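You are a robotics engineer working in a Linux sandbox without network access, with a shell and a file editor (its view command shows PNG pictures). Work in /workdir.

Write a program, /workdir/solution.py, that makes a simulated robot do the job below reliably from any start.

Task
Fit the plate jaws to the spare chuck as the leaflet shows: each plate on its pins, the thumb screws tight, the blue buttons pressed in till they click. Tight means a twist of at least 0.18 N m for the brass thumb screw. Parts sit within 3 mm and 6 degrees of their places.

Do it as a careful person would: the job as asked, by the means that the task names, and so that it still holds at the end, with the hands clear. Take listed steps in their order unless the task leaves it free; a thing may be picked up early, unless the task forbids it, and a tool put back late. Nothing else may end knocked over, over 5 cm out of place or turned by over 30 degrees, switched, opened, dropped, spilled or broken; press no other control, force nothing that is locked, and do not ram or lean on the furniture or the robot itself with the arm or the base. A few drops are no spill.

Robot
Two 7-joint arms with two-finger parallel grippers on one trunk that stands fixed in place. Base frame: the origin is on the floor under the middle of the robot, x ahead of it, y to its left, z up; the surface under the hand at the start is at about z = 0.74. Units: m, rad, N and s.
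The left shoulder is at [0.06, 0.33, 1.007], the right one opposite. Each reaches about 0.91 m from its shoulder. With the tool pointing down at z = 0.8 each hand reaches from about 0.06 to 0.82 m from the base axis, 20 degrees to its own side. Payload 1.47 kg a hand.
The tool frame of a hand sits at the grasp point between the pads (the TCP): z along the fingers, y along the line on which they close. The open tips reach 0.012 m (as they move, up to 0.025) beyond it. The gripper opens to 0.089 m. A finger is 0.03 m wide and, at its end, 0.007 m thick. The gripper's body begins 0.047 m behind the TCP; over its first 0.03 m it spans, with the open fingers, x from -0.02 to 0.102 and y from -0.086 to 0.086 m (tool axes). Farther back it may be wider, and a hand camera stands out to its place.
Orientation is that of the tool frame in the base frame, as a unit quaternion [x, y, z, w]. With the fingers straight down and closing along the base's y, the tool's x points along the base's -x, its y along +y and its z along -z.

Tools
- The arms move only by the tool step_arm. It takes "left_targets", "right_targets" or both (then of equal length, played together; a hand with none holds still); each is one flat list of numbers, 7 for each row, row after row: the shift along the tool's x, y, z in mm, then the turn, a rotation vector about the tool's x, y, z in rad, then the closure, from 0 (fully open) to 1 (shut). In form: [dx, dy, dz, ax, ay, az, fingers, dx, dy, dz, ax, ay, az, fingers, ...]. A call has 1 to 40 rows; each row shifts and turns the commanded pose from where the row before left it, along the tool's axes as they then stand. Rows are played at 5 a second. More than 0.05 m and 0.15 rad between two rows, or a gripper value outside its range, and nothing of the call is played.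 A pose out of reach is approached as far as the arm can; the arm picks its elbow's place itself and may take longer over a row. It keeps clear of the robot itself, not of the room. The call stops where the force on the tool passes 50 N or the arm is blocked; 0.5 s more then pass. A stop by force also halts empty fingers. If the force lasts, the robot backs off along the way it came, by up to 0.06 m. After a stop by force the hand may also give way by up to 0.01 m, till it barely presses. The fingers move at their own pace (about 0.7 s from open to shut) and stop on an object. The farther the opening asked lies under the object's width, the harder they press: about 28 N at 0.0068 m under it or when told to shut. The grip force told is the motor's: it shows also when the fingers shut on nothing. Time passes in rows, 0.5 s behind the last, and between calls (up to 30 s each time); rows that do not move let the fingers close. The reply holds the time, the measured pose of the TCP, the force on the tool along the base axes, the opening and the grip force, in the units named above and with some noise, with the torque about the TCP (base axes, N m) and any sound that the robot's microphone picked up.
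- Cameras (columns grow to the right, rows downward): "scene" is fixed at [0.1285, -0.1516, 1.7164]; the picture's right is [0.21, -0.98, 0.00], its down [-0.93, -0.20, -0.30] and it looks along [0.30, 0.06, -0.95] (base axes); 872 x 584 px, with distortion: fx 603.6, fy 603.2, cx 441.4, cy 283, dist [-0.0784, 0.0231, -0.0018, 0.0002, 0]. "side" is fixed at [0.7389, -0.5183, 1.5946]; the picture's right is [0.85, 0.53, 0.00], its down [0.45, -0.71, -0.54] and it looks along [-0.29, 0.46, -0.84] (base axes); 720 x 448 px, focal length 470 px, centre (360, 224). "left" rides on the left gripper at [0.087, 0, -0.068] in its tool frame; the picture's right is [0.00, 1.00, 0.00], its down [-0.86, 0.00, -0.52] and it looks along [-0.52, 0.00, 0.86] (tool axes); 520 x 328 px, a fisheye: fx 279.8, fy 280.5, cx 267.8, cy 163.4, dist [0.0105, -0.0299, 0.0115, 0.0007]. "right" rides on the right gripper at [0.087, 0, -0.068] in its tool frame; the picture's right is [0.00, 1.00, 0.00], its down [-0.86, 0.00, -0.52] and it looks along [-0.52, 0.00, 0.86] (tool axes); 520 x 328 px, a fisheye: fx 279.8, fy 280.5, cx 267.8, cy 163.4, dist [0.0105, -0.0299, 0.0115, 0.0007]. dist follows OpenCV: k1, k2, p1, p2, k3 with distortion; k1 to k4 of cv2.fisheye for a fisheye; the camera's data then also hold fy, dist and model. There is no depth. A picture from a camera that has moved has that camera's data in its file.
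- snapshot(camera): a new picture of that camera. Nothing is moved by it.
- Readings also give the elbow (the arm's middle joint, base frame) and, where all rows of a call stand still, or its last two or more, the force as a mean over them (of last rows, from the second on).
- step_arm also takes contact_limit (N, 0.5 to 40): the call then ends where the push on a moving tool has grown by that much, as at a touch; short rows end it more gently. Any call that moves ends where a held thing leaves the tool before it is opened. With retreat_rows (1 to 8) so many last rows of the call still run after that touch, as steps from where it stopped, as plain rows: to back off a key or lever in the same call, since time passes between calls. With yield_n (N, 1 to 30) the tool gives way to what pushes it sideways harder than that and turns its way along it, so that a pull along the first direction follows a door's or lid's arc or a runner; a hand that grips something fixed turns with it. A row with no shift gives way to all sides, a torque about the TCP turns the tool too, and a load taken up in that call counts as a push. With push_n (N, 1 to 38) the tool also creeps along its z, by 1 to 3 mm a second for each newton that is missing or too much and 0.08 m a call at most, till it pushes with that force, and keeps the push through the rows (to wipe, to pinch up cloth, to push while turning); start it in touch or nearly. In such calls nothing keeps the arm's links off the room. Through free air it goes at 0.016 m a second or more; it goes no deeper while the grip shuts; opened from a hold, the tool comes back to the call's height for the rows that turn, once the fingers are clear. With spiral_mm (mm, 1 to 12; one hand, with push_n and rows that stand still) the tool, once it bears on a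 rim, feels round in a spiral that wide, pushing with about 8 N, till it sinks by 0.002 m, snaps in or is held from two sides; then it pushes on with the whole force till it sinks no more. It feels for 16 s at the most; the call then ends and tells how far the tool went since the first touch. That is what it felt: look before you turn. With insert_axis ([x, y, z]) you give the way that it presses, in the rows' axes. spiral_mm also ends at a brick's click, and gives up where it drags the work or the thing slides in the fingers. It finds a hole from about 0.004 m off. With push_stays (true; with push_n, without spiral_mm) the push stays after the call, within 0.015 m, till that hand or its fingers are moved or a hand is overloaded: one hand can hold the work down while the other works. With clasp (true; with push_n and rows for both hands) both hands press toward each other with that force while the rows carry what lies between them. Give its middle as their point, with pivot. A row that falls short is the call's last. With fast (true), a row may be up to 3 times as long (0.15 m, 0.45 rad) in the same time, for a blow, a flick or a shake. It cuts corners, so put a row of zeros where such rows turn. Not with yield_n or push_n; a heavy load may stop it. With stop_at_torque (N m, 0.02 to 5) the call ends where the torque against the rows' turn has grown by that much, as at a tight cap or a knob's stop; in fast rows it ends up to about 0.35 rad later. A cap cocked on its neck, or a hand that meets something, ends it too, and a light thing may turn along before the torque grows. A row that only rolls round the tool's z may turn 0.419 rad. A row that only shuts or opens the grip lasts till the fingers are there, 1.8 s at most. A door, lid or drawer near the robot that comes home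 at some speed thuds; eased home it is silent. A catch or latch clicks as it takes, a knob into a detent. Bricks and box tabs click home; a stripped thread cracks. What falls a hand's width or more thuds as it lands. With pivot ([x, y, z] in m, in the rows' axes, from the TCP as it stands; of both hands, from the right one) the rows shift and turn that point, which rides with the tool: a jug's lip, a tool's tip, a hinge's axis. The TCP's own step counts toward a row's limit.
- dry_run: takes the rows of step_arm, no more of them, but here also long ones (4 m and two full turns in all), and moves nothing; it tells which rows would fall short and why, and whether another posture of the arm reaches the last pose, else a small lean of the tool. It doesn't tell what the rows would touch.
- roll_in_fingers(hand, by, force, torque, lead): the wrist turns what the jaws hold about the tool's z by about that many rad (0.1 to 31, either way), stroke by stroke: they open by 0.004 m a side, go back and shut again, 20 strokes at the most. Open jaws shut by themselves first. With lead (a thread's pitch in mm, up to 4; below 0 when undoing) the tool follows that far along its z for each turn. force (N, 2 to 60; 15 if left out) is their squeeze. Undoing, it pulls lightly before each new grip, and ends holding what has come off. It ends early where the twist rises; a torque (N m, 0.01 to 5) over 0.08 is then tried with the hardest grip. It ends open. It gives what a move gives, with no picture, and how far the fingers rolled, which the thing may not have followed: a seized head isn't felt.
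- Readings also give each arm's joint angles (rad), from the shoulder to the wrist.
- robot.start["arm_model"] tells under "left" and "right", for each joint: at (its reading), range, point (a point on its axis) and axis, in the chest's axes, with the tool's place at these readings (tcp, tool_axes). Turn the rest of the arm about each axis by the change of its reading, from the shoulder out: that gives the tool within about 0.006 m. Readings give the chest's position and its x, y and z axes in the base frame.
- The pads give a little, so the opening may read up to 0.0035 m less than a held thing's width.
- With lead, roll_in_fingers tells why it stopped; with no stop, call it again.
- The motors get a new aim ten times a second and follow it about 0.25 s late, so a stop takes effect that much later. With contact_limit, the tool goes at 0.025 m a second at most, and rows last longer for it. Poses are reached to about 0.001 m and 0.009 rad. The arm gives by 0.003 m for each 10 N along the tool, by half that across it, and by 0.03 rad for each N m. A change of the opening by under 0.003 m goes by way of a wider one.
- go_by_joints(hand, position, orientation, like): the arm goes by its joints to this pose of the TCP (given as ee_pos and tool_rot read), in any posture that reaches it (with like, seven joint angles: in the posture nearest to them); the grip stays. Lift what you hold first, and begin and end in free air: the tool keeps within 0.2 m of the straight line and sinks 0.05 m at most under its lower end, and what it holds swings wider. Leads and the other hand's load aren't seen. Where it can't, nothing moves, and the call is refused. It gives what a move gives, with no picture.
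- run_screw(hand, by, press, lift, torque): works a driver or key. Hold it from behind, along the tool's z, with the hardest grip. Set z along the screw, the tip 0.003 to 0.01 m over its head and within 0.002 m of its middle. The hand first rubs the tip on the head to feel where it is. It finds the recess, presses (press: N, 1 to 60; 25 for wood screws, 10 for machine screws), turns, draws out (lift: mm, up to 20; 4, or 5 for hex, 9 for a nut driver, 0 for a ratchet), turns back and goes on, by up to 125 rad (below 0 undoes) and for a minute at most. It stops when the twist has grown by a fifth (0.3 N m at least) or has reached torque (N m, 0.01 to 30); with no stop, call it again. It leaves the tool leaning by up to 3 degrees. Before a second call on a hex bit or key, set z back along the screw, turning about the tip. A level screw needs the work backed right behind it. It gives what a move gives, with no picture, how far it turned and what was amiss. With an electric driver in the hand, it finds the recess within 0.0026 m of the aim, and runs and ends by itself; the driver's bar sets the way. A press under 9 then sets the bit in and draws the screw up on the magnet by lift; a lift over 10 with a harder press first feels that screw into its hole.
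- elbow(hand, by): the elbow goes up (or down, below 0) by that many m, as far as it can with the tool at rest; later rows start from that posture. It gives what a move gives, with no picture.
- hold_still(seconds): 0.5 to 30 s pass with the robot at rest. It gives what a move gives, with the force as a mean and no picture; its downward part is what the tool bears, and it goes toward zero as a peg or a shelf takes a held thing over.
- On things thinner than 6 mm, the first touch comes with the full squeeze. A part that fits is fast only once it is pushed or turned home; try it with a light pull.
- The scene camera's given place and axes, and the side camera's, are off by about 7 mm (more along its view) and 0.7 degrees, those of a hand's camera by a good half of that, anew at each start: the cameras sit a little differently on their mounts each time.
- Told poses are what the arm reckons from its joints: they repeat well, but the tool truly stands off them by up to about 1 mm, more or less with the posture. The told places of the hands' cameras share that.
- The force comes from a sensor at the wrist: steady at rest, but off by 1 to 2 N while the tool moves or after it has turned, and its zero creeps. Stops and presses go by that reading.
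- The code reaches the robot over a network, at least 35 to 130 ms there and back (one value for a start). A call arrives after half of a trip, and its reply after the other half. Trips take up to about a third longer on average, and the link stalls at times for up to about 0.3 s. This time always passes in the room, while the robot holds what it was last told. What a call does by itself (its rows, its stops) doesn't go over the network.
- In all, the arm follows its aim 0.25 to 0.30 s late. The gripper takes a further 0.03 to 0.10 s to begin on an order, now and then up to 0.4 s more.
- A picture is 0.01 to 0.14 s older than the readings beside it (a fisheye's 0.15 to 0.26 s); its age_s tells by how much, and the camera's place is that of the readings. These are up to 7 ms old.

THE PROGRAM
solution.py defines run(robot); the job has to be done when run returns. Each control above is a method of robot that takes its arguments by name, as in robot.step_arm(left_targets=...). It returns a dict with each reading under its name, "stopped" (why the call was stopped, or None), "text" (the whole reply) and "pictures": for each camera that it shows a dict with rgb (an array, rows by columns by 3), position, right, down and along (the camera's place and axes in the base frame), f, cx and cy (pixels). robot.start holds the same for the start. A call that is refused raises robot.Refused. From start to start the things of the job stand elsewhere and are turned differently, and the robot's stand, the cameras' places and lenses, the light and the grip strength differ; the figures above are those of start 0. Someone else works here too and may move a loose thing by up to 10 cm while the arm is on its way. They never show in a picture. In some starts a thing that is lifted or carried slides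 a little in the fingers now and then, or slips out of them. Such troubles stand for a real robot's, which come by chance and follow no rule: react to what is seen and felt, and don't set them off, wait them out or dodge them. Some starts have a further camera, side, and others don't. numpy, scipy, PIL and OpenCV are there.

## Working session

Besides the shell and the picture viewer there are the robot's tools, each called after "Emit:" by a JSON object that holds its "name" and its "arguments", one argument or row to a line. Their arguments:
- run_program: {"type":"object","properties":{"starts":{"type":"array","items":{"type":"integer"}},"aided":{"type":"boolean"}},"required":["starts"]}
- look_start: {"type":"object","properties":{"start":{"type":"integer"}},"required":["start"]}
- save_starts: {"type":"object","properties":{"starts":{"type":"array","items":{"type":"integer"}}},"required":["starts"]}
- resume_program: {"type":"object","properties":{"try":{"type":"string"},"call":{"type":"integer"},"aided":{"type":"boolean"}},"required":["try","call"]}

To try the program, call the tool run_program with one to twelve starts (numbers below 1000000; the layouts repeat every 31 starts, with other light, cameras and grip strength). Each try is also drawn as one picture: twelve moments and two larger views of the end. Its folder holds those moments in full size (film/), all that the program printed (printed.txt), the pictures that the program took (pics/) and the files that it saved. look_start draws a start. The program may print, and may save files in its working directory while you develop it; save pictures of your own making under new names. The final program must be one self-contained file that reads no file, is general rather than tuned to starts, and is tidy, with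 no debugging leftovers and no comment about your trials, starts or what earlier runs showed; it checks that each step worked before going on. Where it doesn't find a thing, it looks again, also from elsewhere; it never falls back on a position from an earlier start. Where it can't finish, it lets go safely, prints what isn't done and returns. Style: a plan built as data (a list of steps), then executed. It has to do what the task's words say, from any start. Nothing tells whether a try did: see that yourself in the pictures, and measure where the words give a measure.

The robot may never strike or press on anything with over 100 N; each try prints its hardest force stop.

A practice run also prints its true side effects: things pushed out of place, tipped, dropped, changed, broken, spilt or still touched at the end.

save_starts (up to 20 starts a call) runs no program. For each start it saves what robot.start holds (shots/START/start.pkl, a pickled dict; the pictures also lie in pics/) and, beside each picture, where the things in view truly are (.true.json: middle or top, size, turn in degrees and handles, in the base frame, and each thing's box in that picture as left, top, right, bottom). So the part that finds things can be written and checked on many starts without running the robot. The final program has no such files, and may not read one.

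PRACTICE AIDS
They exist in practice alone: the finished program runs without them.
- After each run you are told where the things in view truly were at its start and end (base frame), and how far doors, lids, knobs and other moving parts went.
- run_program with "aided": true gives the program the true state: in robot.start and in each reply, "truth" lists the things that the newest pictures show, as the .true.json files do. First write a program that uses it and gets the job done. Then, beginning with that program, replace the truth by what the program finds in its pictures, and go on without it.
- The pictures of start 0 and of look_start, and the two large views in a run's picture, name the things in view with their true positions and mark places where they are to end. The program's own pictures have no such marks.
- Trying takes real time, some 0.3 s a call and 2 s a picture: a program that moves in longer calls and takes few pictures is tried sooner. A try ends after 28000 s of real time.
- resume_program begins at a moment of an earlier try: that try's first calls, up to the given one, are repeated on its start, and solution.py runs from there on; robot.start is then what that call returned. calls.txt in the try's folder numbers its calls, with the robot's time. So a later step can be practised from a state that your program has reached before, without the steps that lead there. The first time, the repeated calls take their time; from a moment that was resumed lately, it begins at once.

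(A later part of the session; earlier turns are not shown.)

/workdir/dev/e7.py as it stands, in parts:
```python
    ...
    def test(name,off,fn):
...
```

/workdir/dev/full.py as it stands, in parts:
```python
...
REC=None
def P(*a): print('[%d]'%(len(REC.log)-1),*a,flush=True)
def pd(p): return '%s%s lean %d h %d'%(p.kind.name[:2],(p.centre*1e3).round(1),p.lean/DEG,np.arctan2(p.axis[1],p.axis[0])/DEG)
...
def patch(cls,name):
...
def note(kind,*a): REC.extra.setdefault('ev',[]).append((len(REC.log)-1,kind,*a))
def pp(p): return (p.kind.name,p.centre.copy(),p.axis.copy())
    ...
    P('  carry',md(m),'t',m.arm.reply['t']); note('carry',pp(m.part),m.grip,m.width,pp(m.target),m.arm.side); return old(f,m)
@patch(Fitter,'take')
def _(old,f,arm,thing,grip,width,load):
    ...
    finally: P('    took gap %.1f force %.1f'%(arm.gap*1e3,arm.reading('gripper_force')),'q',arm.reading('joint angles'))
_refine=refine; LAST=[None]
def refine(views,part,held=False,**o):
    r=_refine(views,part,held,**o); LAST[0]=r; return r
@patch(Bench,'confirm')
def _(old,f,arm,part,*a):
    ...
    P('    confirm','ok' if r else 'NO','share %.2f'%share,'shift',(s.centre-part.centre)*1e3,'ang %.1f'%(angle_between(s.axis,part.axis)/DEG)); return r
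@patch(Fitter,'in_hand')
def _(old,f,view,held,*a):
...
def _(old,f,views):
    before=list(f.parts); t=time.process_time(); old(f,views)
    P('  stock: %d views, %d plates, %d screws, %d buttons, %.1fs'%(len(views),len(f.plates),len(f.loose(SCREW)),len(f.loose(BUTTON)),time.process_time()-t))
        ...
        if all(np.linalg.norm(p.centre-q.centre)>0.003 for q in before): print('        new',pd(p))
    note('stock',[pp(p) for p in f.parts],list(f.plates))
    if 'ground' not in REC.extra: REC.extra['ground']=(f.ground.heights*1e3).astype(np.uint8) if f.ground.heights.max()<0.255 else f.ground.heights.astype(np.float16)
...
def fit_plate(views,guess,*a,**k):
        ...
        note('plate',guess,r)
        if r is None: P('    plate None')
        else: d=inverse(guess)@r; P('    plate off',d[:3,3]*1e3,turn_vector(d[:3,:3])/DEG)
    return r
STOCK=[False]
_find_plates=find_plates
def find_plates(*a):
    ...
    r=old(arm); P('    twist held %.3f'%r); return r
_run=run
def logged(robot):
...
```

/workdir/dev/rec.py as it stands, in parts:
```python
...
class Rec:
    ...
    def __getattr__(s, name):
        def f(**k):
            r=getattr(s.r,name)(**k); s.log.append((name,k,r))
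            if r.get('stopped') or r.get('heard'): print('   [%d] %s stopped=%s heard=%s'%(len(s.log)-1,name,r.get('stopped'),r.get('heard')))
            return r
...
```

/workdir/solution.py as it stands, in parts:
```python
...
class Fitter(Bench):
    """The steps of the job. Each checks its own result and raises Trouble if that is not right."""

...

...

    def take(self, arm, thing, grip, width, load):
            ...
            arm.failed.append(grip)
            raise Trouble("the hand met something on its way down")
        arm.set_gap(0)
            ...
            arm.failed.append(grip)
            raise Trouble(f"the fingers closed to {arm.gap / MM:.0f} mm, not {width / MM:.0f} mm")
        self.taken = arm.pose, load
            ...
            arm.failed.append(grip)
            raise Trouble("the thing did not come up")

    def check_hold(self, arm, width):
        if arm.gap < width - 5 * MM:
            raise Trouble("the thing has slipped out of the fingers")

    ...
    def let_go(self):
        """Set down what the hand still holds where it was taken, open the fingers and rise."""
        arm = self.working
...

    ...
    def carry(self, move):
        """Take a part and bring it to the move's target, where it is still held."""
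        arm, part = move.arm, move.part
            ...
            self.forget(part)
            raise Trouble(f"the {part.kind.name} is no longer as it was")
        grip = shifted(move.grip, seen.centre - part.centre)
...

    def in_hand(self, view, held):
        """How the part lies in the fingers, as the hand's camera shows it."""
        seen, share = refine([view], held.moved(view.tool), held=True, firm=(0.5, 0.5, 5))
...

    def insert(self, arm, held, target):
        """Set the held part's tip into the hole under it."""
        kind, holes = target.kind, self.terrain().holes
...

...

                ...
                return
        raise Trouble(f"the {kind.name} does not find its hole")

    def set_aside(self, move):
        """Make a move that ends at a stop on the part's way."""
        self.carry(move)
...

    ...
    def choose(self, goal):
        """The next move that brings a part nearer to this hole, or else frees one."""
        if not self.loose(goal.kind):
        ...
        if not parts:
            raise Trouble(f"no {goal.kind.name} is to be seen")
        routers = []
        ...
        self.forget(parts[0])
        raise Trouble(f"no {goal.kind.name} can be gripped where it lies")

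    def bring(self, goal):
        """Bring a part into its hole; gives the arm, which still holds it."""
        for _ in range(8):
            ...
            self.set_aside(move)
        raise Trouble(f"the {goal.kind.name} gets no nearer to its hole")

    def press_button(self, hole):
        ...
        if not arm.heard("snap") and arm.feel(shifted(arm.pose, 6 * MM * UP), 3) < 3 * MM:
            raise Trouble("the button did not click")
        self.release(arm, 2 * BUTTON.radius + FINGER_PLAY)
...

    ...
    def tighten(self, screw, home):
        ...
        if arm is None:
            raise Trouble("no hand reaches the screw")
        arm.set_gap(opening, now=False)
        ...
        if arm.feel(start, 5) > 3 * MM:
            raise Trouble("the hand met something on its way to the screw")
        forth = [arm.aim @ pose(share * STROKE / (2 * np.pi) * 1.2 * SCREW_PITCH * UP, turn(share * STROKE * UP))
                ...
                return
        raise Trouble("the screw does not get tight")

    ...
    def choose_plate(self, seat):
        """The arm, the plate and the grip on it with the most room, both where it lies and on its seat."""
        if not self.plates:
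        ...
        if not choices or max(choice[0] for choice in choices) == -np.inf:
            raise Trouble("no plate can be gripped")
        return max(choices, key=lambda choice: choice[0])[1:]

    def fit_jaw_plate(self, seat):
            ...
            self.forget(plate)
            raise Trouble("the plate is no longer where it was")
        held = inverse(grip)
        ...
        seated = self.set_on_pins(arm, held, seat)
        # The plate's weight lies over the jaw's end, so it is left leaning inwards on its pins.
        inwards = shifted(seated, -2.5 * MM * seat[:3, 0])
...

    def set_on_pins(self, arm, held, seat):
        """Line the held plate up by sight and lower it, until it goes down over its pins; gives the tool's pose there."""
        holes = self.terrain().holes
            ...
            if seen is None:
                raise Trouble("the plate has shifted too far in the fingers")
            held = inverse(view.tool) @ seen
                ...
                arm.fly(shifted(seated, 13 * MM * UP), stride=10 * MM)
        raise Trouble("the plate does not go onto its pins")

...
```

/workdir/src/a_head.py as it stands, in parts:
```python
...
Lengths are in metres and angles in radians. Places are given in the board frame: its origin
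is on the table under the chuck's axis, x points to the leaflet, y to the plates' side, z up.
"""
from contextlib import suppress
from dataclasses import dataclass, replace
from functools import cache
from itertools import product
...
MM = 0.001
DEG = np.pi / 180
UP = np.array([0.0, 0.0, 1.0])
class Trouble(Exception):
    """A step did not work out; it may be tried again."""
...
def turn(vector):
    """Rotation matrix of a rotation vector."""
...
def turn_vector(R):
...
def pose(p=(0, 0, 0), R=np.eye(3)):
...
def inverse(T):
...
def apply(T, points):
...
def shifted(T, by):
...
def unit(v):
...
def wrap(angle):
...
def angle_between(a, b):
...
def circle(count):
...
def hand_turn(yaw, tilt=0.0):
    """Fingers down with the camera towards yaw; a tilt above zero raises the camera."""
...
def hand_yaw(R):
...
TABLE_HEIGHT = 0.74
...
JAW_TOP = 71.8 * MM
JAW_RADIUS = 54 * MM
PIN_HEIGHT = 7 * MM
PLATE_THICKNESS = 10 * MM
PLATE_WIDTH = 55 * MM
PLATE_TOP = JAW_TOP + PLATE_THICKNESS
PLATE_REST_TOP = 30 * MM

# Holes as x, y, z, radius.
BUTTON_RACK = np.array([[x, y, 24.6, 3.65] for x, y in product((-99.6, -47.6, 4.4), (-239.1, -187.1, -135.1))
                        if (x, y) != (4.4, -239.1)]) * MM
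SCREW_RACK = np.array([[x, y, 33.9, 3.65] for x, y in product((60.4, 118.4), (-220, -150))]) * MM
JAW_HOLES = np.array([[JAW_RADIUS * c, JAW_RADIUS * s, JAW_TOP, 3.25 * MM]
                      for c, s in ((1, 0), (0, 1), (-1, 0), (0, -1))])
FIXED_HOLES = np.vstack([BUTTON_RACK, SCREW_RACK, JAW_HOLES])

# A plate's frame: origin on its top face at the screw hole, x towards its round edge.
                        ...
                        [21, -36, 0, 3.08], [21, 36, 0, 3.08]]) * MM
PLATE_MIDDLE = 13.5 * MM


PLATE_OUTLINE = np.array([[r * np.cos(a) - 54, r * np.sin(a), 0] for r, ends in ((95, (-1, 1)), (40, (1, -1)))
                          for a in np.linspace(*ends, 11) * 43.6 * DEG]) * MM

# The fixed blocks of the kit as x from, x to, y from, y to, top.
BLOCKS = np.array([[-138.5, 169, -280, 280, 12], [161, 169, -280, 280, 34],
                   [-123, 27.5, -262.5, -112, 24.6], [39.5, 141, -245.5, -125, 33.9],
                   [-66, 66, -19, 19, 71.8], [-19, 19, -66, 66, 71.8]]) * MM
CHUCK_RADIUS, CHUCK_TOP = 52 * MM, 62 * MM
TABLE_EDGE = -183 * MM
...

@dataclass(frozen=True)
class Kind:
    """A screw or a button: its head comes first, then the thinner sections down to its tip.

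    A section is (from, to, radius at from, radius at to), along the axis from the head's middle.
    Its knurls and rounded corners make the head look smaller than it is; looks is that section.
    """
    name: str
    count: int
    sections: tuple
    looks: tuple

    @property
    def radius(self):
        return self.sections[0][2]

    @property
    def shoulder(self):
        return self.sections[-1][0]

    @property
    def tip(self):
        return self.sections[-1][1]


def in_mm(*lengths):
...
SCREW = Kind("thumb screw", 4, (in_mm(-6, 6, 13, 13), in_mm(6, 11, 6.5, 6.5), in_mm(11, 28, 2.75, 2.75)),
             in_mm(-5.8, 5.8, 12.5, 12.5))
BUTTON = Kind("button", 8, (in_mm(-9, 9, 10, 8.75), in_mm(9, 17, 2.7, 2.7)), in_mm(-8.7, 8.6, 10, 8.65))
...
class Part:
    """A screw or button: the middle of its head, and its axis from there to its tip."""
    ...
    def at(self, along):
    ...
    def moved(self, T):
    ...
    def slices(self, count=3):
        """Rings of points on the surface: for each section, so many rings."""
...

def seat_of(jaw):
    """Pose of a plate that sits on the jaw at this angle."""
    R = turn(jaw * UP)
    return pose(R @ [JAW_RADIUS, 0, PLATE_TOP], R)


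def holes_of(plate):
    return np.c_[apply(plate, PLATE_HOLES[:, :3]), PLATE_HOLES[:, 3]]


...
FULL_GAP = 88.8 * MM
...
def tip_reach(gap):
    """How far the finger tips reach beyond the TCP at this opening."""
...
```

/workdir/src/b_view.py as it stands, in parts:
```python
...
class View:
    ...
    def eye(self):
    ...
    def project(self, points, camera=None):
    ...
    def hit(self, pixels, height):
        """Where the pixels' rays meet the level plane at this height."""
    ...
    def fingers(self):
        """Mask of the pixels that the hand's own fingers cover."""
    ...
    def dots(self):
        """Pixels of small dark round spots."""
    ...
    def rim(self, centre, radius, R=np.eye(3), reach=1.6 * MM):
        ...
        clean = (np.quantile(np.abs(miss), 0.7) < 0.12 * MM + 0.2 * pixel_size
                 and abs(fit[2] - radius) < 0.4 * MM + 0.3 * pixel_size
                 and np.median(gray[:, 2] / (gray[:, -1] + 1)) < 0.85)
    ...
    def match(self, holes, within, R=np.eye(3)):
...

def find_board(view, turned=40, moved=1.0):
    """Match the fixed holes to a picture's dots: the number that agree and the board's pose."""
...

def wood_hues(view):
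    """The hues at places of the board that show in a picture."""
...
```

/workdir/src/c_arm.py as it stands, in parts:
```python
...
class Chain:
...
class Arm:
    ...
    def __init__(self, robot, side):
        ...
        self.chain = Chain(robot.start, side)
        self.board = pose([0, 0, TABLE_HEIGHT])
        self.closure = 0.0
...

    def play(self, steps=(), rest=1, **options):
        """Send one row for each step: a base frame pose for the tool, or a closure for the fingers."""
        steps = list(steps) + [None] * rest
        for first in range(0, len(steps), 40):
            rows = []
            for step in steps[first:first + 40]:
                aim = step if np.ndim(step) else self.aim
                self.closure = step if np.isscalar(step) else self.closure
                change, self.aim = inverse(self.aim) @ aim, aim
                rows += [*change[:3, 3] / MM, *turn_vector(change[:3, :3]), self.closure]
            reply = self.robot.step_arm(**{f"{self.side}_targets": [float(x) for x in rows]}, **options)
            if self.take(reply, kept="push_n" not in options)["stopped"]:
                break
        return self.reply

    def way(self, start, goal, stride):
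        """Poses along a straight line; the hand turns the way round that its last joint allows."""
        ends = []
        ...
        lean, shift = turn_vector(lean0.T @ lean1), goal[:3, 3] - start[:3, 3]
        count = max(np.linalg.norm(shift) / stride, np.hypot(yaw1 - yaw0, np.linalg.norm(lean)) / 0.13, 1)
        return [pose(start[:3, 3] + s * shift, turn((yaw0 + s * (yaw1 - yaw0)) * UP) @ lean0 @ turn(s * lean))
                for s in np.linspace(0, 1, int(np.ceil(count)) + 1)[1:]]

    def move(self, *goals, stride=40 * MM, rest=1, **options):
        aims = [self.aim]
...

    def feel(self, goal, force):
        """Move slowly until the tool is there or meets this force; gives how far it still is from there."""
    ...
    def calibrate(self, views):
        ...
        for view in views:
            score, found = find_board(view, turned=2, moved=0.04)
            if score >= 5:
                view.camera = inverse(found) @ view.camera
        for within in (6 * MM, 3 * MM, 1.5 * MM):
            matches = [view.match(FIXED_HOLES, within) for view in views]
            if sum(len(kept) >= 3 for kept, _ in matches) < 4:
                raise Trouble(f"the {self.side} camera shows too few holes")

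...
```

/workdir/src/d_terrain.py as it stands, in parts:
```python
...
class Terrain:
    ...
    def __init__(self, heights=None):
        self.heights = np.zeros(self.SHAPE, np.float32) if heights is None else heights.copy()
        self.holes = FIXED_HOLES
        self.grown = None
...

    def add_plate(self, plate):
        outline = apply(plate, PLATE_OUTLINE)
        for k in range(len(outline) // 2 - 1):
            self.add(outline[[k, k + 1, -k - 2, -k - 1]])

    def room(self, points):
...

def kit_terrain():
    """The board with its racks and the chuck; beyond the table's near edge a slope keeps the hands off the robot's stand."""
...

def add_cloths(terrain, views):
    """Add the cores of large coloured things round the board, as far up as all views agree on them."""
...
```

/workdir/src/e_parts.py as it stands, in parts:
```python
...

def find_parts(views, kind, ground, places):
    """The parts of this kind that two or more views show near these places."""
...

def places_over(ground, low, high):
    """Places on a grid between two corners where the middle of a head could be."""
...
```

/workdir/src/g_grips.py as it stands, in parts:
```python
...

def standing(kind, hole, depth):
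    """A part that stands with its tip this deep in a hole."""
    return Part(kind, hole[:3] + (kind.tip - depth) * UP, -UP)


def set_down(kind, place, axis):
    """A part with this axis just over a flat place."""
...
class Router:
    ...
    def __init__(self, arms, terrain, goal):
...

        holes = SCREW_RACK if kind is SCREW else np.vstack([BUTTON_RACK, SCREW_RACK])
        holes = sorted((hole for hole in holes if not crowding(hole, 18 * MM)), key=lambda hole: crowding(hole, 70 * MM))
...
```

```bash
cd /workdir && cp -r src /workdir/dev/src_v1 && python - <<'E'
import re
def sub(path, old, new, count=1):
    s=open(path).read(); assert old in s, (path, old); open(path,'w').write(s.replace(old,new,count))

# ---- head
sub('src/a_head.py','''is on the table under the chuck's axis, x points to the leaflet, y to the plates' side, z up.''',
'''is on the table where the chuck first stands, x points to the leaflet, y to the plates' side, z up.''')
sub('src/a_head.py','''FIXED_HOLES = np.vstack([BUTTON_RACK, SCREW_RACK, JAW_HOLES])
''','''RACK_HOLES = np.vstack([BUTTON_RACK, SCREW_RACK])
KIT_HOLES = np.vstack([RACK_HOLES, JAW_HOLES])
JAWS = {"left": 90 * DEG, "right": -90 * DEG, "far": 0.0, "near": 180 * DEG}
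''')
sub('src/a_head.py','''PLATE_MIDDLE = 13.5 * MM


''','''PLATE_MIDDLE = 13.5 * MM
''')
sub('src/a_head.py','''PLATE_REST_TOP = 30 * MM
''','')
sub('src/a_head.py','''# The fixed blocks of the kit as x from, x to, y from, y to, top.
BLOCKS = np.array([[-138.5, 169, -280, 280, 12], [161, 169, -280, 280, 34],
                   [-123, 27.5, -262.5, -112, 24.6], [39.5, 141, -245.5, -125, 33.9],
                   [-66, 66, -19, 19, 71.8], [-19, 19, -66, 66, 71.8]]) * MM
''','''# The board, its lip and its racks as x from, x to, y from, y to, top.
BLOCKS = np.array([[-138.5, 169, -280, 280, 12], [161, 169, -280, 280, 34],
                   [-123, 27.5, -262.5, -112, 24.6], [39.5, 141, -245.5, -125, 33.9]]) * MM
JAW_OUTLINE = np.array([[x, y, 0] for x, y in product((-54, 12), (-19, 19))]) * MM
''')
sub('src/a_head.py','''def seat_of(jaw):
    """Pose of a plate that sits on the jaw at this angle."""
    R = turn(jaw * UP)
    return pose(R @ [JAW_RADIUS, 0, PLATE_TOP], R)


def holes_of(plate):
    return np.c_[apply(plate, PLATE_HOLES[:, :3]), PLATE_HOLES[:, 3]]
''','''@dataclass(frozen=True)
class Socket:
    """A hole of the plate on a jaw: the first takes a screw, the last two take buttons."""
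    jaw: str
    index: int

    @property
    def kind(self):
        return BUTTON if self.index else SCREW


def seat_of(chuck, jaw):
    """Pose of a plate that sits on this jaw."""
    R = turn(JAWS[jaw] * UP)
    return chuck @ pose(R @ [JAW_RADIUS, 0, PLATE_TOP], R)


def holes_of(T, holes=PLATE_HOLES):
    return np.c_[apply(T, holes[:, :3]), holes[:, 3]]


def standing(kind, hole, depth):
    """A part that stands with its tip this deep in a hole."""
    return Part(kind, hole[:3] + (kind.tip - depth) * UP, -UP)
''')
sub('src/g_grips.py','''def standing(kind, hole, depth):
    """A part that stands with its tip this deep in a hole."""
    return Part(kind, hole[:3] + (kind.tip - depth) * UP, -UP)


''','')
sub('src/g_grips.py','np.vstack([BUTTON_RACK, SCREW_RACK])','RACK_HOLES')

# ---- view
sub('src/b_view.py','''                 and abs(fit[2] - radius) < 0.4 * MM + 0.3 * pixel_size''','''                 and -0.4 * MM - 0.6 * pixel_size < fit[2] - radius < 0.4 * MM + 0.3 * pixel_size''')
s=open('src/b_view.py').read()
a=s.index('def find_board('); b=s.index('def wood_hues')
s=s[:a]+'''def find_pattern(view, holes, turned, moved):
    """Match holes to a picture's dots: how many agree, and the level shift and turn that make them agree."""
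    best = (0, None)
    if len(view.dots()) < 4:
        return best
    levels, level = np.unique(holes[:, 2], return_inverse=True)
    seen = np.array([view.hit(view.dots(), z)[:, :2] for z in levels])[level]
    for yaw in sorted(np.arange(-turned, turned + 1, 2) * DEG, key=abs):
        votes = seen - (holes[:, :3] @ turn(yaw * UP).T)[:, None, :2]
        tries = votes.reshape(-1, 2)
        tries = tries[np.abs(tries).max(axis=1) < moved]
        misses = np.transpose([cKDTree(own).query(tries)[0] for own in votes])
        scores = np.clip(1.3 - misses / (8 * MM), 0, 1).sum(axis=1)
        if len(tries) and scores.max() > best[0] + 0.05:
            best = (scores.max(), pose([*tries[scores.argmax()], 0], turn(yaw * UP)))
    return best


'''+s[b:]
open('src/b_view.py','w').write(s)

# ---- arm
s=open('src/c_arm.py').read()
s=s.replace('self.board = pose([0, 0, TABLE_HEIGHT])','self.board = pose([0.5, 0, TABLE_HEIGHT])')
a=s.index('    def play('); b=s.index('    def way(')
s=s[:a]+'''    def play(self, steps=(), rest=1, **options):
        """Send one row for each step: a base frame pose for the tool, or a closure for the fingers."""
        steps = list(steps) + [None] * rest
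        for first in range(0, len(steps), 40):
            aim, closure, rows = self.aim, self.closure, []
            for step in steps[first:first + 40]:
                last, aim = aim, step if np.ndim(step) else aim
                closure = step if np.isscalar(step) else closure
                change = inverse(last) @ aim
                rows += [*change[:3, 3] / MM, *turn_vector(change[:3, :3]), closure]
            reply = self.robot.step_arm(**{f"{self.side}_targets": [float(x) for x in rows]}, **options)
            self.aim, self.closure = aim, closure
            if self.take(reply, kept="push_n" not in options)["stopped"]:
                break
        return self.reply

'''+s[b:]
a=s.index('    def move('); b=s.index('    def feel(')
s=s[:a]+'''    def aims(self, goals, stride):
        aims = [self.aim]
        for goal in goals:
            aims += self.way(aims[-1], self.board @ goal, stride)
        return aims[1:]

    def move(self, *goals, stride=40 * MM, **options):
        return self.play(self.aims(goals, stride), **options)

    def glide(self, goals, stride):
        """Move through free air; gives whether the tool arrived. What it misses its aim by corrects the later moves."""
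        if self.move(*goals, stride=stride)["stopped"]:
            raise Trouble(f"the {self.side} arm was {self.reply['stopped']}")
        off = inverse(self.aim) @ self.measured()
        miss = max(np.linalg.norm(off[:3, 3]) / MM, np.linalg.norm(turn_vector(off[:3, :3])) / (0.6 * DEG))
        share = 1.0 if miss > 1.4 else 0.5
        self.aim = self.aim @ pose(share * off[:3, 3], turn(share * turn_vector(off[:3, :3])))
        return miss < 5

    def fly(self, *goals, stride=40 * MM):
        """Glide through these poses. Turning the hand lowers the elbow, so a long way goes in stages with a lift after each."""
        poses = inverse(self.board) @ self.aims(goals, stride)
        for stage in np.array_split(poses, 1 + len(poses) // 18):
            arrived = self.glide(stage, 1.1 * stride)
            if len(poses) > 8:
                self.lift_elbow()
        if not (arrived or self.glide(goals[-1:], stride)):
            self.failed.append(goals[-1])
            raise Trouble(f"the {self.side} arm falls short of a pose")

    def lift_elbow(self):
        postures = self.posture(self.pose), self.reading("joint angles")
        if postures[0] is not None:
            high, now = (self.chain.forward(q)[1][3, 2] for q in postures)
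            if high - now > 30 * MM:
                self.take(self.robot.elbow(hand=self.side, by=float(high - now)))

'''+s[b:]
s=s.replace('''np.hypot(yaw1 - yaw0, np.linalg.norm(lean)) / 0.13, 1)
        return [pose(start[:3, 3] + s * shift, turn((yaw0 + s * (yaw1 - yaw0)) * UP) @ lean0 @ turn(s * lean))
                for s in np.linspace(0, 1, int(np.ceil(count)) + 1)[1:]]''','''np.hypot(yaw1 - yaw0, np.linalg.norm(lean)) / 0.13, 1)
        return [pose(start[:3, 3] + s * shift, turn((yaw0 + s * (yaw1 - yaw0)) * UP) @ lean0 @ turn(s * lean))
                for s in np.linspace(0, 1, int(np.ceil(count - 0.02)) + 1)[1:]]''')
s=s.replace('find_board(view, turned=2, moved=0.04)','find_pattern(view, KIT_HOLES, turned=2, moved=40 * MM)').replace('FIXED_HOLES','KIT_HOLES')
s=s.replace('''        for within in (6 * MM, 3 * MM, 1.5 * MM):
            matches = [view.match(KIT_HOLES, within) for view in views]
            if sum(len(kept) >= 3 for kept, _ in matches) < 4:
''','''        for within, least in ((7 * MM, 2), (4 * MM, 2), (3 * MM, 3), (1.5 * MM, 3)):
            matches = [view.match(KIT_HOLES, within) for view in views]
            if sum(len(kept) >= 4 for kept, _ in matches) < least:
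''')
open('src/c_arm.py','w').write(s)

# ---- terrain
s=open('src/d_terrain.py').read()
s=s.replace('self.holes = FIXED_HOLES','self.holes = RACK_HOLES')
s=s.replace('''    def add_plate(self, plate):
        outline = apply(plate, PLATE_OUTLINE)
        for k in range(len(outline) // 2 - 1):
            self.add(outline[[k, k + 1, -k - 2, -k - 1]])
''','''    def add_plate(self, plate, berth=0.0):
        outline = apply(plate, PLATE_OUTLINE)[:, None] + np.c_[circle(8) * berth, np.zeros(8)]
        for k in range(len(outline) // 2 - 1):
            self.add(np.vstack(outline[[k, k + 1, -k - 2, -k - 1]]))

    def add_chuck(self, chuck):
        self.add(chuck[:2, 3] + circle(32) * CHUCK_RADIUS, CHUCK_TOP)
        for seat in (seat_of(chuck, jaw) for jaw in JAWS):
            self.add(apply(seat, JAW_OUTLINE), JAW_TOP)
            for pin in holes_of(seat)[1:3]:
                self.add(pin[:2] + circle(8) * pin[3], JAW_TOP + PIN_HEIGHT)

    def overhangs(self, points):
        """Whether a jaw or a plate on it would stop these low points on their way straight up."""
        return points[:, 2].min() < CHUCK_TOP - 10 * MM and self.height(points[:, None, :2] + circle(8) * 3 * MM).max() > 70 * MM
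''')
a=s.index('def kit_terrain'); b=s.index('def add_cloths')
s=s[:a]+'''def bare_board():
    """The board with its racks; beyond the table's near edge a slope keeps the hands off the robot's stand."""
    terrain = Terrain()
    terrain.lift(0.8 * (TABLE_EDGE - 20 * MM - Terrain.CORNER[0] - np.arange(Terrain.SHAPE[0]) * MM)[:, None])
    for x0, x1, y0, y1, top in BLOCKS:
        terrain.add(np.array([[x, y, top] for x, y in product((x0, x1), (y0, y1))]))
    return terrain


'''+s[b:]
open('src/d_terrain.py','w').write(s)

# ---- parts
s=open('src/e_parts.py').read()
a=s.index('def find_parts'); b=s.index('def places_over')
s=s[:a]+'''def borne_out(views, part, within=3 * MM):
    """The part as these views show it, if it is still about where it was; else None."""
    seen, share = refine(views, part, firm=(0.1, 5, 8))
    still = np.linalg.norm(seen.centre - part.centre) < within and angle_between(seen.axis, part.axis) < 14 * DEG
    return seen if still and share > 0.3 else None


def find_parts(views, kind, ground, places, known):
    """The parts of this kind, other than the known ones, that two or more views show near these places."""
    def explain(part):
        for view, row in zip(views, votes):
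            sight = part.centre - view.eye
            row[np.linalg.norm(np.cross(unit(places - view.eye), sight), axis=1) < kind.radius + 4 * MM] = 0

    votes = np.array([view.votes(kind, places) for view in views])
    keep = votes.sum(axis=0) > 0.9
    votes, places, found = votes[:, keep], places[keep], []
    for part in known:
        explain(part)
    while votes.size and votes.sum(axis=0).max() > 0.9:
        best = votes.sum(axis=0).argmax()
        rough = Part(kind, places[best], -UP)
        voters = [view for view, vote in zip(views, votes[:, best]) if vote > 0.25]
        dazzled = [view for view in showing(views, rough, ground)
                   if view not in voters and sample(view.gray, view.project(rough.centre[None]))[0] > 205]
        part, share = fit_part(voters + dazzled, kind, rough.centre, ground) if len(voters) > 1 else (rough, 0)
        good = share + 0.25 * np.sort(votes[:, best])[-3:].mean() > 0.62 and abs(rest_gap(part, ground)) < 8 * MM
        votes[:, np.linalg.norm(places - rough.centre, axis=1) < 12 * MM] = 0
        if good and all(np.linalg.norm(part.centre - other.centre) > 15 * MM for other in known + found):
            part.axis = next((axis for axis in (UP, -UP) if angle_between(part.axis, axis) < 4 * DEG), part.axis)
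            found.append(part)
            explain(part)
    return found


'''+s[b:]
open('src/e_parts.py','w').write(s)
E
cat > src/h_bench.py <<'E'
# ---------------------------------------------------------------- the bench

PARKING = {"right": pose([-0.03, -0.39, 0.27], hand_turn(0)), "left": pose([-0.1, 0.45, 0.29], hand_turn(0))}
NO_LOAD = np.zeros((0, 3))

# Sights as x and y of what is looked at, the hand's yaw and tilt, and the camera's distance; in mm and degrees.
SURVEYS = {"right": ((20, -230, 90, 25, 270), (-70, -200, 90, 10, 230), (110, -200, 90, 10, 230), (20, -20, 90, 25, 280),
                     (90, -110, 0, 20, 270), (-60, -110, 0, 20, 270), (100, -10, -90, 10, 260), (-70, -10, -90, 10, 260),
                     (20, -220, -90, 25, 270)),
           "left": ((10, 200, -90, 25, 280), (0, -40, -90, 20, 250), (0, 0, 0, 15, 280), (0, -70, 90, 0, 260),
                    (0, -30, 90, 10, 210), (10, 160, 90, 20, 280))}
OUTSKIRTS = {"right": ((-70, -360, 90, 20, 280), (150, -340, 90, 20, 280), (170, -180, 0, 35, 290), (-150, -150, 0, 15, 260),
                       (150, -340, -90, 20, 280), (-70, -360, -90, 20, 280)),
             "left": ((-80, 130, 90, 10, 260), (130, 130, 90, 10, 260), (170, 30, 0, 35, 290), (-150, 60, 0, 15, 260),
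                      (130, 290, -90, 15, 280), (-80, 290, -90, 15, 280))}


class Bench:
    """What is known of the things on the table, and the looking and travelling over it."""

    def __init__(self, robot):
        self.robot = robot
        self.arms = self.right, self.left = Arm(robot, "right"), Arm(robot, "left")
        self.working = self.right
        self.ground, self.chuck, self.calibrated = bare_board(), np.eye(4), False
        self.parts, self.plates = [], []
        # The jaws that bear a plate, and how deep a part is in each socket that has one.
        self.seated, self.depths = set(), {}

    # ---- what is known

    def seat(self, jaw):
        return seat_of(self.chuck, jaw)

    def fitted(self, socket, depth=None):
        return standing(socket.kind, holes_of(self.seat(socket.jaw))[socket.index], depth or self.depths[socket])

    def chuck_holes(self):
        """The open holes on top of the chuck, be they in a bare jaw or in its plate."""
        holes = [holes_of(self.seat(jaw))[index] for jaw in JAWS if jaw in self.seated
                 for index in range(len(PLATE_HOLES)) if Socket(jaw, index) not in self.depths]
        holes += [[*self.seat(jaw)[:2, 3], *JAW_HOLES[0, 2:]] for jaw in JAWS if jaw not in self.seated]
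        return np.array(holes)

    def terrain(self, without=(), seated=()):
        """The terrain, as if these things were gone and these jaws had plates; unscrewed plates get a wide berth."""
        terrain = Terrain(self.ground.heights)
        terrain.holes = np.vstack([RACK_HOLES, self.chuck_holes()])
        terrain.add_chuck(self.chuck)
        for jaw in self.seated.union(seated):
            terrain.add_plate(self.seat(jaw), 0 if Socket(jaw, 0) in self.depths else 4 * MM)
        for thing in self.plates + self.parts + [self.fitted(socket) for socket in self.depths]:
            if not any(thing is other for other in without):
                (terrain.add_part if isinstance(thing, Part) else terrain.add_plate)(thing)
        return terrain

    def forget(self, thing):
        self.parts, self.plates = ([other for other in things if other is not thing] for things in (self.parts, self.plates))

    def loose(self, kind):
        return [part for part in self.parts if part.kind is kind]

    def missing(self):
        return (len(self.plates) + len(self.seated) < len(JAWS)
                or any(sum(thing.kind is kind for thing in (*self.parts, *self.depths)) < kind.count for kind in (SCREW, BUTTON)))

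    # ---- travelling

    def hands(self):
        return self.arms if self.working is self.right else self.arms[::-1]

    def travel(self, arm, goal, load=NO_LOAD):
        """Go up, over and down to a pose, at the lowest level where the hand and its load clear everything."""
        if arm is not self.working:
            self.travel(self.working, PARKING[self.working.side])
            self.working = arm
        terrain, start = self.terrain(), arm.pose
        terrain.lift(50 * MM)
        gaps = sorted(round(gap, 3) for gap in (arm.gap, arm.gap if len(load) else (1 - arm.closure) * FULL_GAP))
        body = np.vstack([hand_points(*gaps)[1], load])
        for level in np.arange(min(start[2, 3], goal[2, 3]), 0.42, 12 * MM):
            first, last = (shifted(T, max(level - T[2, 3], 0) * UP) for T in (start, goal))
            corners = [first, arm.eased(first), arm.eased(last), last]
            poses = [T for a, b in zip(corners, corners[1:]) for T in arm.way(arm.board @ a, arm.board @ b, 9 * MM)]
            if terrain.clearance(shifted(inverse(arm.board) @ poses, -10 * MM * UP), body).min() > 5 * MM:
                return arm.fly(*corners, goal, stride=(30 if len(load) else 42) * MM)
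        raise Trouble(f"the {arm.side} hand has no free way")

    # ---- looking

    def look_over(self, arm, sights):
        """Yield a view for each of these sights that the hand has room for."""
        terrain = self.terrain()
        arm.set_gap(FULL_GAP, now=False)
        for x, y, yaw, tilt, distance in sights:
            T = arm.looking_at(np.array([x, y, 25]) * MM, yaw * DEG, tilt * DEG, distance * MM)
            lowered = shifted(T, -15 * MM * UP)[None]
            if arm.reaches(T) and terrain.clearance(lowered, hand_points(FULL_GAP, FULL_GAP)[1])[0] > 5 * MM:
                self.travel(arm, T)
                yield arm.look()

    def find_the_board(self):
        """Find the board roughly, in the first picture or else from places over the table."""
        arm = self.right
        view = arm.view_of(self.robot.start["pictures"]["right"])
        self.left.swing(PARKING["left"])
        for x, y in ((-0.05, -0.3), (-0.05, -0.15), (-0.17, -0.3), (0.05, -0.3), (-0.05, -0.4), (-0.05, 0.0), (None, None)):
            score, found = find_pattern(view, KIT_HOLES, turned=40, moved=0.5)
            if score >= 7:
                self.left.board = self.right.board = arm.board @ found
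                return
            if x is not None:
                arm.fly(pose([x, y, 0.29], hand_turn(0, 25 * DEG)))
                view = arm.look()
        raise Trouble("the board is not to be seen")

    def survey(self):
        """Calibrate both hands' cameras on the kit's holes, and find all things."""
        views = []
        for arm in self.arms:
            arm.board = self.right.board
            own = list(self.look_over(arm, SURVEYS[arm.side]))
            arm.calibrate(own)
            views += own
        self.calibrated = True
        add_cloths(self.ground, views)
        add_leaflet(self.ground, views)
        self.take_stock(views)
        self.search(views=views)

    def take_stock(self, views):
        """Forget the loose things that these views show to be gone, and note those that they show anew."""
        for plate in find_plates(views, self.ground):
            if all(np.linalg.norm(plate[:3, 3] - self.seat(jaw)[:3, 3]) > 10 * MM for jaw in self.seated):
                if plate[2, 2] > np.cos(3 * DEG):
                    plate = pose(plate[:3, 3], turn(np.arctan2(plate[1, 0], plate[0, 0]) * UP))
                self.plates = [plate] + [old for old in self.plates if np.linalg.norm(old[:3, 3] - plate[:3, 3]) > 30 * MM]
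        for part in self.parts:
            near = [view for view in views if np.linalg.norm(view.eye - part.centre) < 0.3]
            near = showing(near, part, self.terrain([part]))
            if len(near) > 1 and not any(borne_out([view], part, 4 * MM) for view in near):
                self.forget(part)
        ground = self.terrain(without=self.parts)
        places = places_over(ground, (TABLE_EDGE - 15 * MM, -0.48), (0.32, 0.42))
        for kind in (SCREW, BUTTON):
            known = self.loose(kind) + [self.fitted(socket) for socket in self.depths if socket.kind is kind]
            self.parts[:0] = find_parts(views, kind, ground, places, known)

    def search(self, near=None, views=()):
        """Look for missing things: first round a place, then all over the board, then farther out."""
        rounds = [(arm, sights[arm.side]) for sights in (SURVEYS, OUTSKIRTS)[bool(views):] for arm in self.arms]
        if near is not None:
            x, y = np.clip(near[:2] / MM, (-150, -340), (170, 280))
            rounds[:0] = [(self.working, [(x, y, yaw, 12, 240) for yaw in (90, 0, -90)]),
                          (self.working, [(x, y, yaw, 30, 290) for yaw in (-120, -45, 45, 120)])]
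        views = list(views)
        for arm, sights in rounds:
            if not self.missing():
                break
            for view in self.look_over(arm, sights):
                register(view, np.vstack([RACK_HOLES, self.chuck_holes()]))
                views.append(view)
            if len(views) > 1:
                self.take_stock(views[-15:])

    def locate_chuck(self, view, turned=4, moved=8 * MM):
        """The chuck stands loose on the board: bring its pose up to date by the holes that a view shows."""
        holes = self.chuck_holes()
        _, change = find_pattern(view, holes, turned, moved)
        if change is None:
            return
        kept, pixels = view.match(holes_of(change, holes), 3 * MM)
        if len(kept) >= (3 if moved < 10 * MM else 4):
            def misses(x):
                return (view.project(apply(level_nudge(x) @ change, holes[kept, :3])) - pixels).ravel()

            fit = least_squares(misses, np.zeros(3), loss="soft_l1")
            if np.quantile(np.abs(fit.fun), 0.7) < 1.5:
                self.chuck = level_nudge(fit.x) @ change @ self.chuck

    def sits_well(self, view, jaw):
        register(view, self.chuck_holes())
        seat = self.seat(jaw)
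        seen = fit_plate([view], seat)
        return (seen is not None and np.linalg.norm(seen[:3, 3] - seat[:3, 3]) < 2.5 * MM
                and np.linalg.norm(turn_vector(seat[:3, :3].T @ seen[:3, :3])) < 3.5 * DEG)

    def inspect(self):
        """Look down on the chuck; a plate or part that no view shows in its place no longer counts as fitted."""
        jaws, sockets = {jaw for jaw in self.seated if Socket(jaw, 0) not in self.depths}, set(self.depths)
        x, y = self.chuck[:2, 3] / MM
        for arm in self.hands():
            for view in self.look_over(arm, [(x, y, yaw, 20, 250) for yaw in (0, 70, -70)]):
                self.locate_chuck(view, turned=30, moved=0.11)
                jaws = {jaw for jaw in jaws if not self.sits_well(view, jaw)}
                sockets = {socket for socket in sockets if not borne_out([view], self.fitted(socket))}
                if not jaws and not sockets:
                    return True
        # A plate whose screw is gone is in doubt as well, until the next look.
        self.seated -= jaws
        self.depths = {socket: depth for socket, depth in self.depths.items() if socket not in sockets}
        return False


E
cat >> src/f_plates.py <<'E'
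E
python - <<'E'
def sub(path, old, new, count=1):
    s=open(path).read(); assert old in s, (path, old); open(path,'w').write(s.replace(old,new,count))
sub('/workdir/src/b_view.py','''def find_pattern(''','''def level_nudge(x):
    return pose([x[0] * MM, x[1] * MM, 0], turn(x[2] * 0.01 * UP))


def find_pattern(''')
sub('/workdir/src/h_bench.py','''        # A plate whose screw is gone is in doubt as well, until the next look.
''','')
E
cat > src/i_skills.py <<'E'
# ---------------------------------------------------------------- the work

HOVER = 50 * MM
PLATE_GRIPS = [pose([PLATE_MIDDLE, 0, 13.4 * MM], hand_turn(side * 90 * DEG)) for side in (1, -1)]
PLATE_OPENING = 73 * MM
PECKS = np.vstack([np.zeros((2, 2)), circle(6) * 1.0 * MM, circle(6)[:, ::-1] * 1.9 * MM])
# How deep the tip of a screw or a button is in its socket.
SET_IN, RUN_DOWN, SCREWED_HOME, CLICKED_HOME = in_mm(10.5, 15.3, 16.5, 8)
STROKE, SCREW_PITCH, TIGHT = 5.0, 1 * MM, 0.2


class Fitter(Bench):
    """The steps of the job. Each checks its own result and raises Trouble if that is not right."""

    def __init__(self, robot):
        super().__init__(robot)
        self.taken = None
        self.judged = []

    # ---- taking and letting go

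    def grasp(self, arm, thing, grip, width):
        """Close in on a thing from over it and grip it."""
        self.forget(thing)
        if arm.feel(grip, 5) > 3.5 * MM:
            arm.failed.append(grip)
            raise Trouble("the hand met something on its way down")
        arm.set_gap(0)
        if not width - 4.5 * MM < arm.gap < width + 3 * MM:
            arm.failed.append(grip)
            raise Trouble(f"the fingers closed to {arm.gap / MM:.0f} mm, not {width / MM:.0f} mm")

    def lift(self, arm, load):
        """Lift what the fingers hold; from under a plate's edge it is first drawn out."""
        grip, terrain = arm.pose, self.terrain()
        outwards = unit((grip - self.chuck)[:3, 3] * [1, 1, 0])
        ways = [shifted(grip, 4 * MM * UP + out * outwards) for out in np.arange(0, 60, 4) * MM]
        free = next((T for T in ways if not terrain.overhangs(apply(T, load))), ways[0])
        for goal in ([] if free is ways[0] else [ways[0], free]) + [shifted(free, 16 * MM * UP)]:
            if arm.feel(goal, 10) > 5 * MM:
                arm.failed.append(grip)
                raise Trouble("the thing did not come up")
        self.taken = shifted(free, -4 * MM * UP), load

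    def check_hold(self, arm, width):
        if arm.gap < width - 5 * MM:
            raise Trouble("the thing has slipped out of the fingers")

    def release(self, arm, gap):
        self.taken = None
        arm.set_gap(gap)
        arm.fly(shifted(arm.pose, HOVER * way_out(arm.pose)), stride=15 * MM)

    def let_go(self):
        """Set down what the hand still holds where it was taken, open the fingers and rise."""
        arm = self.working
        arm.play()
        if self.taken and arm.gap > 2 * MM:
            (grip, load), self.taken = self.taken, None
            if arm.feel(shifted(arm.pose, 20 * MM * UP), 10) < 5 * MM:
                self.travel(arm, shifted(grip, 20 * MM * UP), load)
                arm.feel(grip, 4)
        self.taken = None
        if arm.closure == 1:
            arm.set_gap(arm.gap + FINGER_PLAY)
        if arm.pose[2, 3] < PLATE_TOP + HOVER:
            arm.fly(shifted(arm.pose, HOVER * way_out(arm.pose)), stride=15 * MM)

    def recover(self):
        """After a trouble: let go, and see how things now stand."""
        place = self.working.pose[:3, 3]
        self.let_go()
        if self.calibrated:
            if np.linalg.norm((place - self.chuck[:3, 3])[:2]) < 0.16:
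                self.inspect()
            self.search(place)

    # ---- moving screws and buttons

    def seize(self, move):
        """Grip a move's part where it now shows; gives the part in the tool's frame."""
        arm, part = move.arm, move.part
        arm.set_gap(move.width + FINGER_PLAY, now=False)
        self.travel(arm, shifted(move.grip, HOVER * way_out(move.grip)))
        seen = borne_out([arm.look()], part)
        if seen is None:
            self.forget(part)
            raise Trouble(f"the {part.kind.name} is no longer as it was")
        grip = shifted(move.grip, seen.centre - part.centre)
        self.grasp(arm, part, grip, move.width)
        held = part.moved(inverse(move.grip))
        held.centre += (inverse(arm.pose) @ grip)[:3, 3] * [1, 0, 1]
        return held

    def carry(self, move):
        """Take a part and bring it to the move's target, where it is still held."""
        arm, held = move.arm, self.seize(move)
        if in_same_hole(move.part, move.target):
            return
        load = held.slices().reshape(-1, 3)
        self.lift(arm, load)
        found = best_hold(np.zeros((1, 1)), -Router.MOST, Grips(arm, self.terrain(), move.target, Holds.only(held, move.width)))
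        if found is None:
            raise Trouble(f"the {held.kind.name} cannot be put down as it is held")
        self.travel(arm, shifted(found[1], 28 * MM * UP), load)
        self.check_hold(arm, move.width)
        if move.target.lean > 45 * DEG:
            arm.feel(shifted(found[1], -MM * UP), 3)
        else:
            self.insert(arm, held, move.target)
        self.check_hold(arm, move.width)

    def in_hand(self, view, held):
        """How the part lies in the fingers, as the hand's camera shows it."""
        seen, share = refine([view], held.moved(view.tool), held=True, firm=(0.5, 0.5, 15))
        seen = seen.moved(inverse(view.tool))
        return Part(held.kind, seen.centre, unit(seen.axis * [1, 0, 1])) if share > 0.25 else held

    def insert(self, arm, held, target):
        """Set the held part's tip into the hole under it."""
        kind, holes = target.kind, self.terrain().holes
        hole = holes[np.linalg.norm(holes[:, :2] - target.centre[:2], axis=1).argmin()]
        depth = hole[2] - target.at(kind.tip)[2]

        def sunk():
            return hole[2] - apply(arm.pose, held.at(kind.tip))[2]

        for attempt in range(4):
            view = arm.look()
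            held = self.in_hand(view, held)
            kept, pixels = view.match(hole[None], 4 * MM)
            mouth = view.hit(pixels[0], hole[2]) if len(kept) else hole[:3]
            axis = arm.pose[:3, :3] @ held.axis
            R = turn(unit(np.cross(axis, -UP)) * angle_between(axis, -UP)) @ arm.pose[:3, :3]
            touching = pose(mouth + np.r_[PECKS[2 * attempt], 0] - R @ held.at(kind.tip), R)
            arm.fly(shifted(touching, 6 * MM * UP), stride=12 * MM)
            arm.feel(shifted(touching, -depth * UP), 3)
            if sunk() < 0.5 * depth and not arm.heard("snap"):
                arm.play(rest=2, push_n=8, spiral_mm=3.5, insert_axis=held.axis.tolist())
            if sunk() > 0.5 * depth or arm.heard("snap") or arm.gap < 2 * MM:
                return
            if arm.feel(shifted(touching, 20 * MM * UP), 6) > 5 * MM:
                return
        raise Trouble(f"the {kind.name} does not find its hole")

    def set_aside(self, move):
        """Make a move that ends at a stop on the part's way."""
        self.carry(move)
        self.release(move.arm, move.width + FINGER_PLAY)
        rest = move.rest
        if rest.lean < 45 * DEG:
            rest = Part(rest.kind, rest.at(0.4 * (rest.kind.tip - rest.kind.shoulder)), rest.axis)
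            self.parts[:0] = [rest] if borne_out([move.arm.look()], rest) else []
        self.search(rest.centre)

    def make_ready(self):
        """Stand in the racks all parts that could not be taken straight to a socket once the plates are on."""
        goals = {SCREW: self.fitted(Socket("right", 0), SET_IN), BUTTON: self.fitted(Socket("right", 3), CLICKED_HOME)}
        self.parts.sort(key=lambda part: -round(part.lean))
        for _ in range(40):
            part = next((part for part in self.parts if part not in self.judged), None)
            if part is None:
                return
            goal, later, move = goals[part.kind], self.terrain(self.parts + self.plates, JAWS), None
            if later.overhangs(part.slices().reshape(-1, 3)) or not Router(self.arms, later, goal).move(part, goal, Router.EASY):
                move = Router(self.arms, self.terrain([part]), goal).route(part, direct=False)
            if move is None or np.linalg.norm(move.rest.centre - part.centre) < 10 * MM:
                self.judged.append(part)
            else:
                self.set_aside(move)

    def choose(self, goal):
        """The next move that brings a part nearer to this hole, or else frees one."""
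        if not self.loose(goal.kind):
            self.search()
        parts = sorted(self.loose(goal.kind), key=lambda part: np.linalg.norm(part.centre - goal.centre))
        if not parts:
            raise Trouble(f"no {goal.kind.name} is to be seen")
        routers = []
        for part in parts:
            routers.append(Router(self.arms, self.terrain([part]), goal))
            move = routers[-1].move(part, goal, Router.MOST if in_same_hole(part, goal) else Router.EASY)
            if move:
                return move
        moves = [move for router, part in zip(routers, parts) if (move := router.route(part))]
        if moves:
            return min(moves, key=lambda move: move.risk)
        for other in self.parts:
            if any(0 < np.linalg.norm(other.centre - part.centre) < 70 * MM for part in parts):
                move = Router(self.arms, self.terrain([other]), replace(goal, kind=other.kind)).route(other, direct=False)
                if move:
                    return move
        self.forget(parts[0])
        raise Trouble(f"no {goal.kind.name} can be gripped where it lies")

    def bring(self, goal):
        """Bring a part into its hole; gives the arm, which still holds it."""
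        for _ in range(8):
            move = self.choose(goal)
            if move.target is goal:
                self.carry(move)
                return move.arm
            self.set_aside(move)
        raise Trouble(f"the {goal.kind.name} gets no nearer to its hole")

    # ---- fitting screws and buttons

    def see_fitted(self, arm, socket, depth):
        """Note a part as fitted if the hand's camera shows it in its socket."""
        view = arm.look()
        self.locate_chuck(view)
        self.depths.pop(socket, None)
        if not borne_out([view], self.fitted(socket, depth)):
            raise Trouble(f"the {socket.kind.name} does not show in its place")
        self.depths[socket] = depth

    def press_button(self, socket):
        arm = self.bring(self.fitted(socket, CLICKED_HOME))
        for push in (10, 18):
            if not arm.heard("snap"):
                arm.play(rest=2, push_n=push, spiral_mm=1, insert_axis=(-arm.pose[2, :3]).tolist())
        if not arm.heard("snap") and arm.feel(shifted(arm.pose, 6 * MM * UP), 3) < 3 * MM:
            raise Trouble("the button did not click")
        self.release(arm, 2 * BUTTON.radius + FINGER_PLAY)
        self.see_fitted(arm, socket, CLICKED_HOME)

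    def set_screw(self, socket):
        if not self.inspect():
            raise Trouble("something on the chuck is out of place")
        arm = self.bring(self.fitted(socket, SET_IN))
        self.release(arm, 2 * SCREW.radius + FINGER_PLAY)
        self.see_fitted(arm, socket, SET_IN)

    def straddle(self, socket):
        """Put open fingers round the head of a screw in its socket; gives the arm and its poses through one stroke."""
        def start(arm):
            place = self.fitted(socket, SCREWED_HOME).at(4.5 * MM - tip_reach(2 * SCREW.radius))
            return pose(place, hand_turn(arm.bearing(place) + STROKE / 2))

        arm = next((arm for arm in self.hands() if arm.reaches(start(arm)) and arm.reaches(shifted(start(arm), HOVER * UP))), None)
        if arm is None:
            raise Trouble("no hand reaches the screw")
        arm.set_gap(2 * SCREW.radius + FINGER_PLAY, now=False)
        self.travel(arm, shifted(start(arm), HOVER * UP))
        self.see_fitted(arm, socket, self.depths[socket])
        if arm.feel(start(arm), 5) > 3 * MM:
            raise Trouble("the hand met something on its way to the screw")
        return arm, [arm.aim @ pose(1.2 * SCREW_PITCH * angle / (2 * np.pi) * UP, turn(angle * UP))
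                     for angle in np.linspace(0, STROKE, 13)]

    def twist(self, arm, steps):
        if arm.play(steps, rest=0)["stopped"]:
            raise Trouble(f"the turning was {arm.reply['stopped']}")
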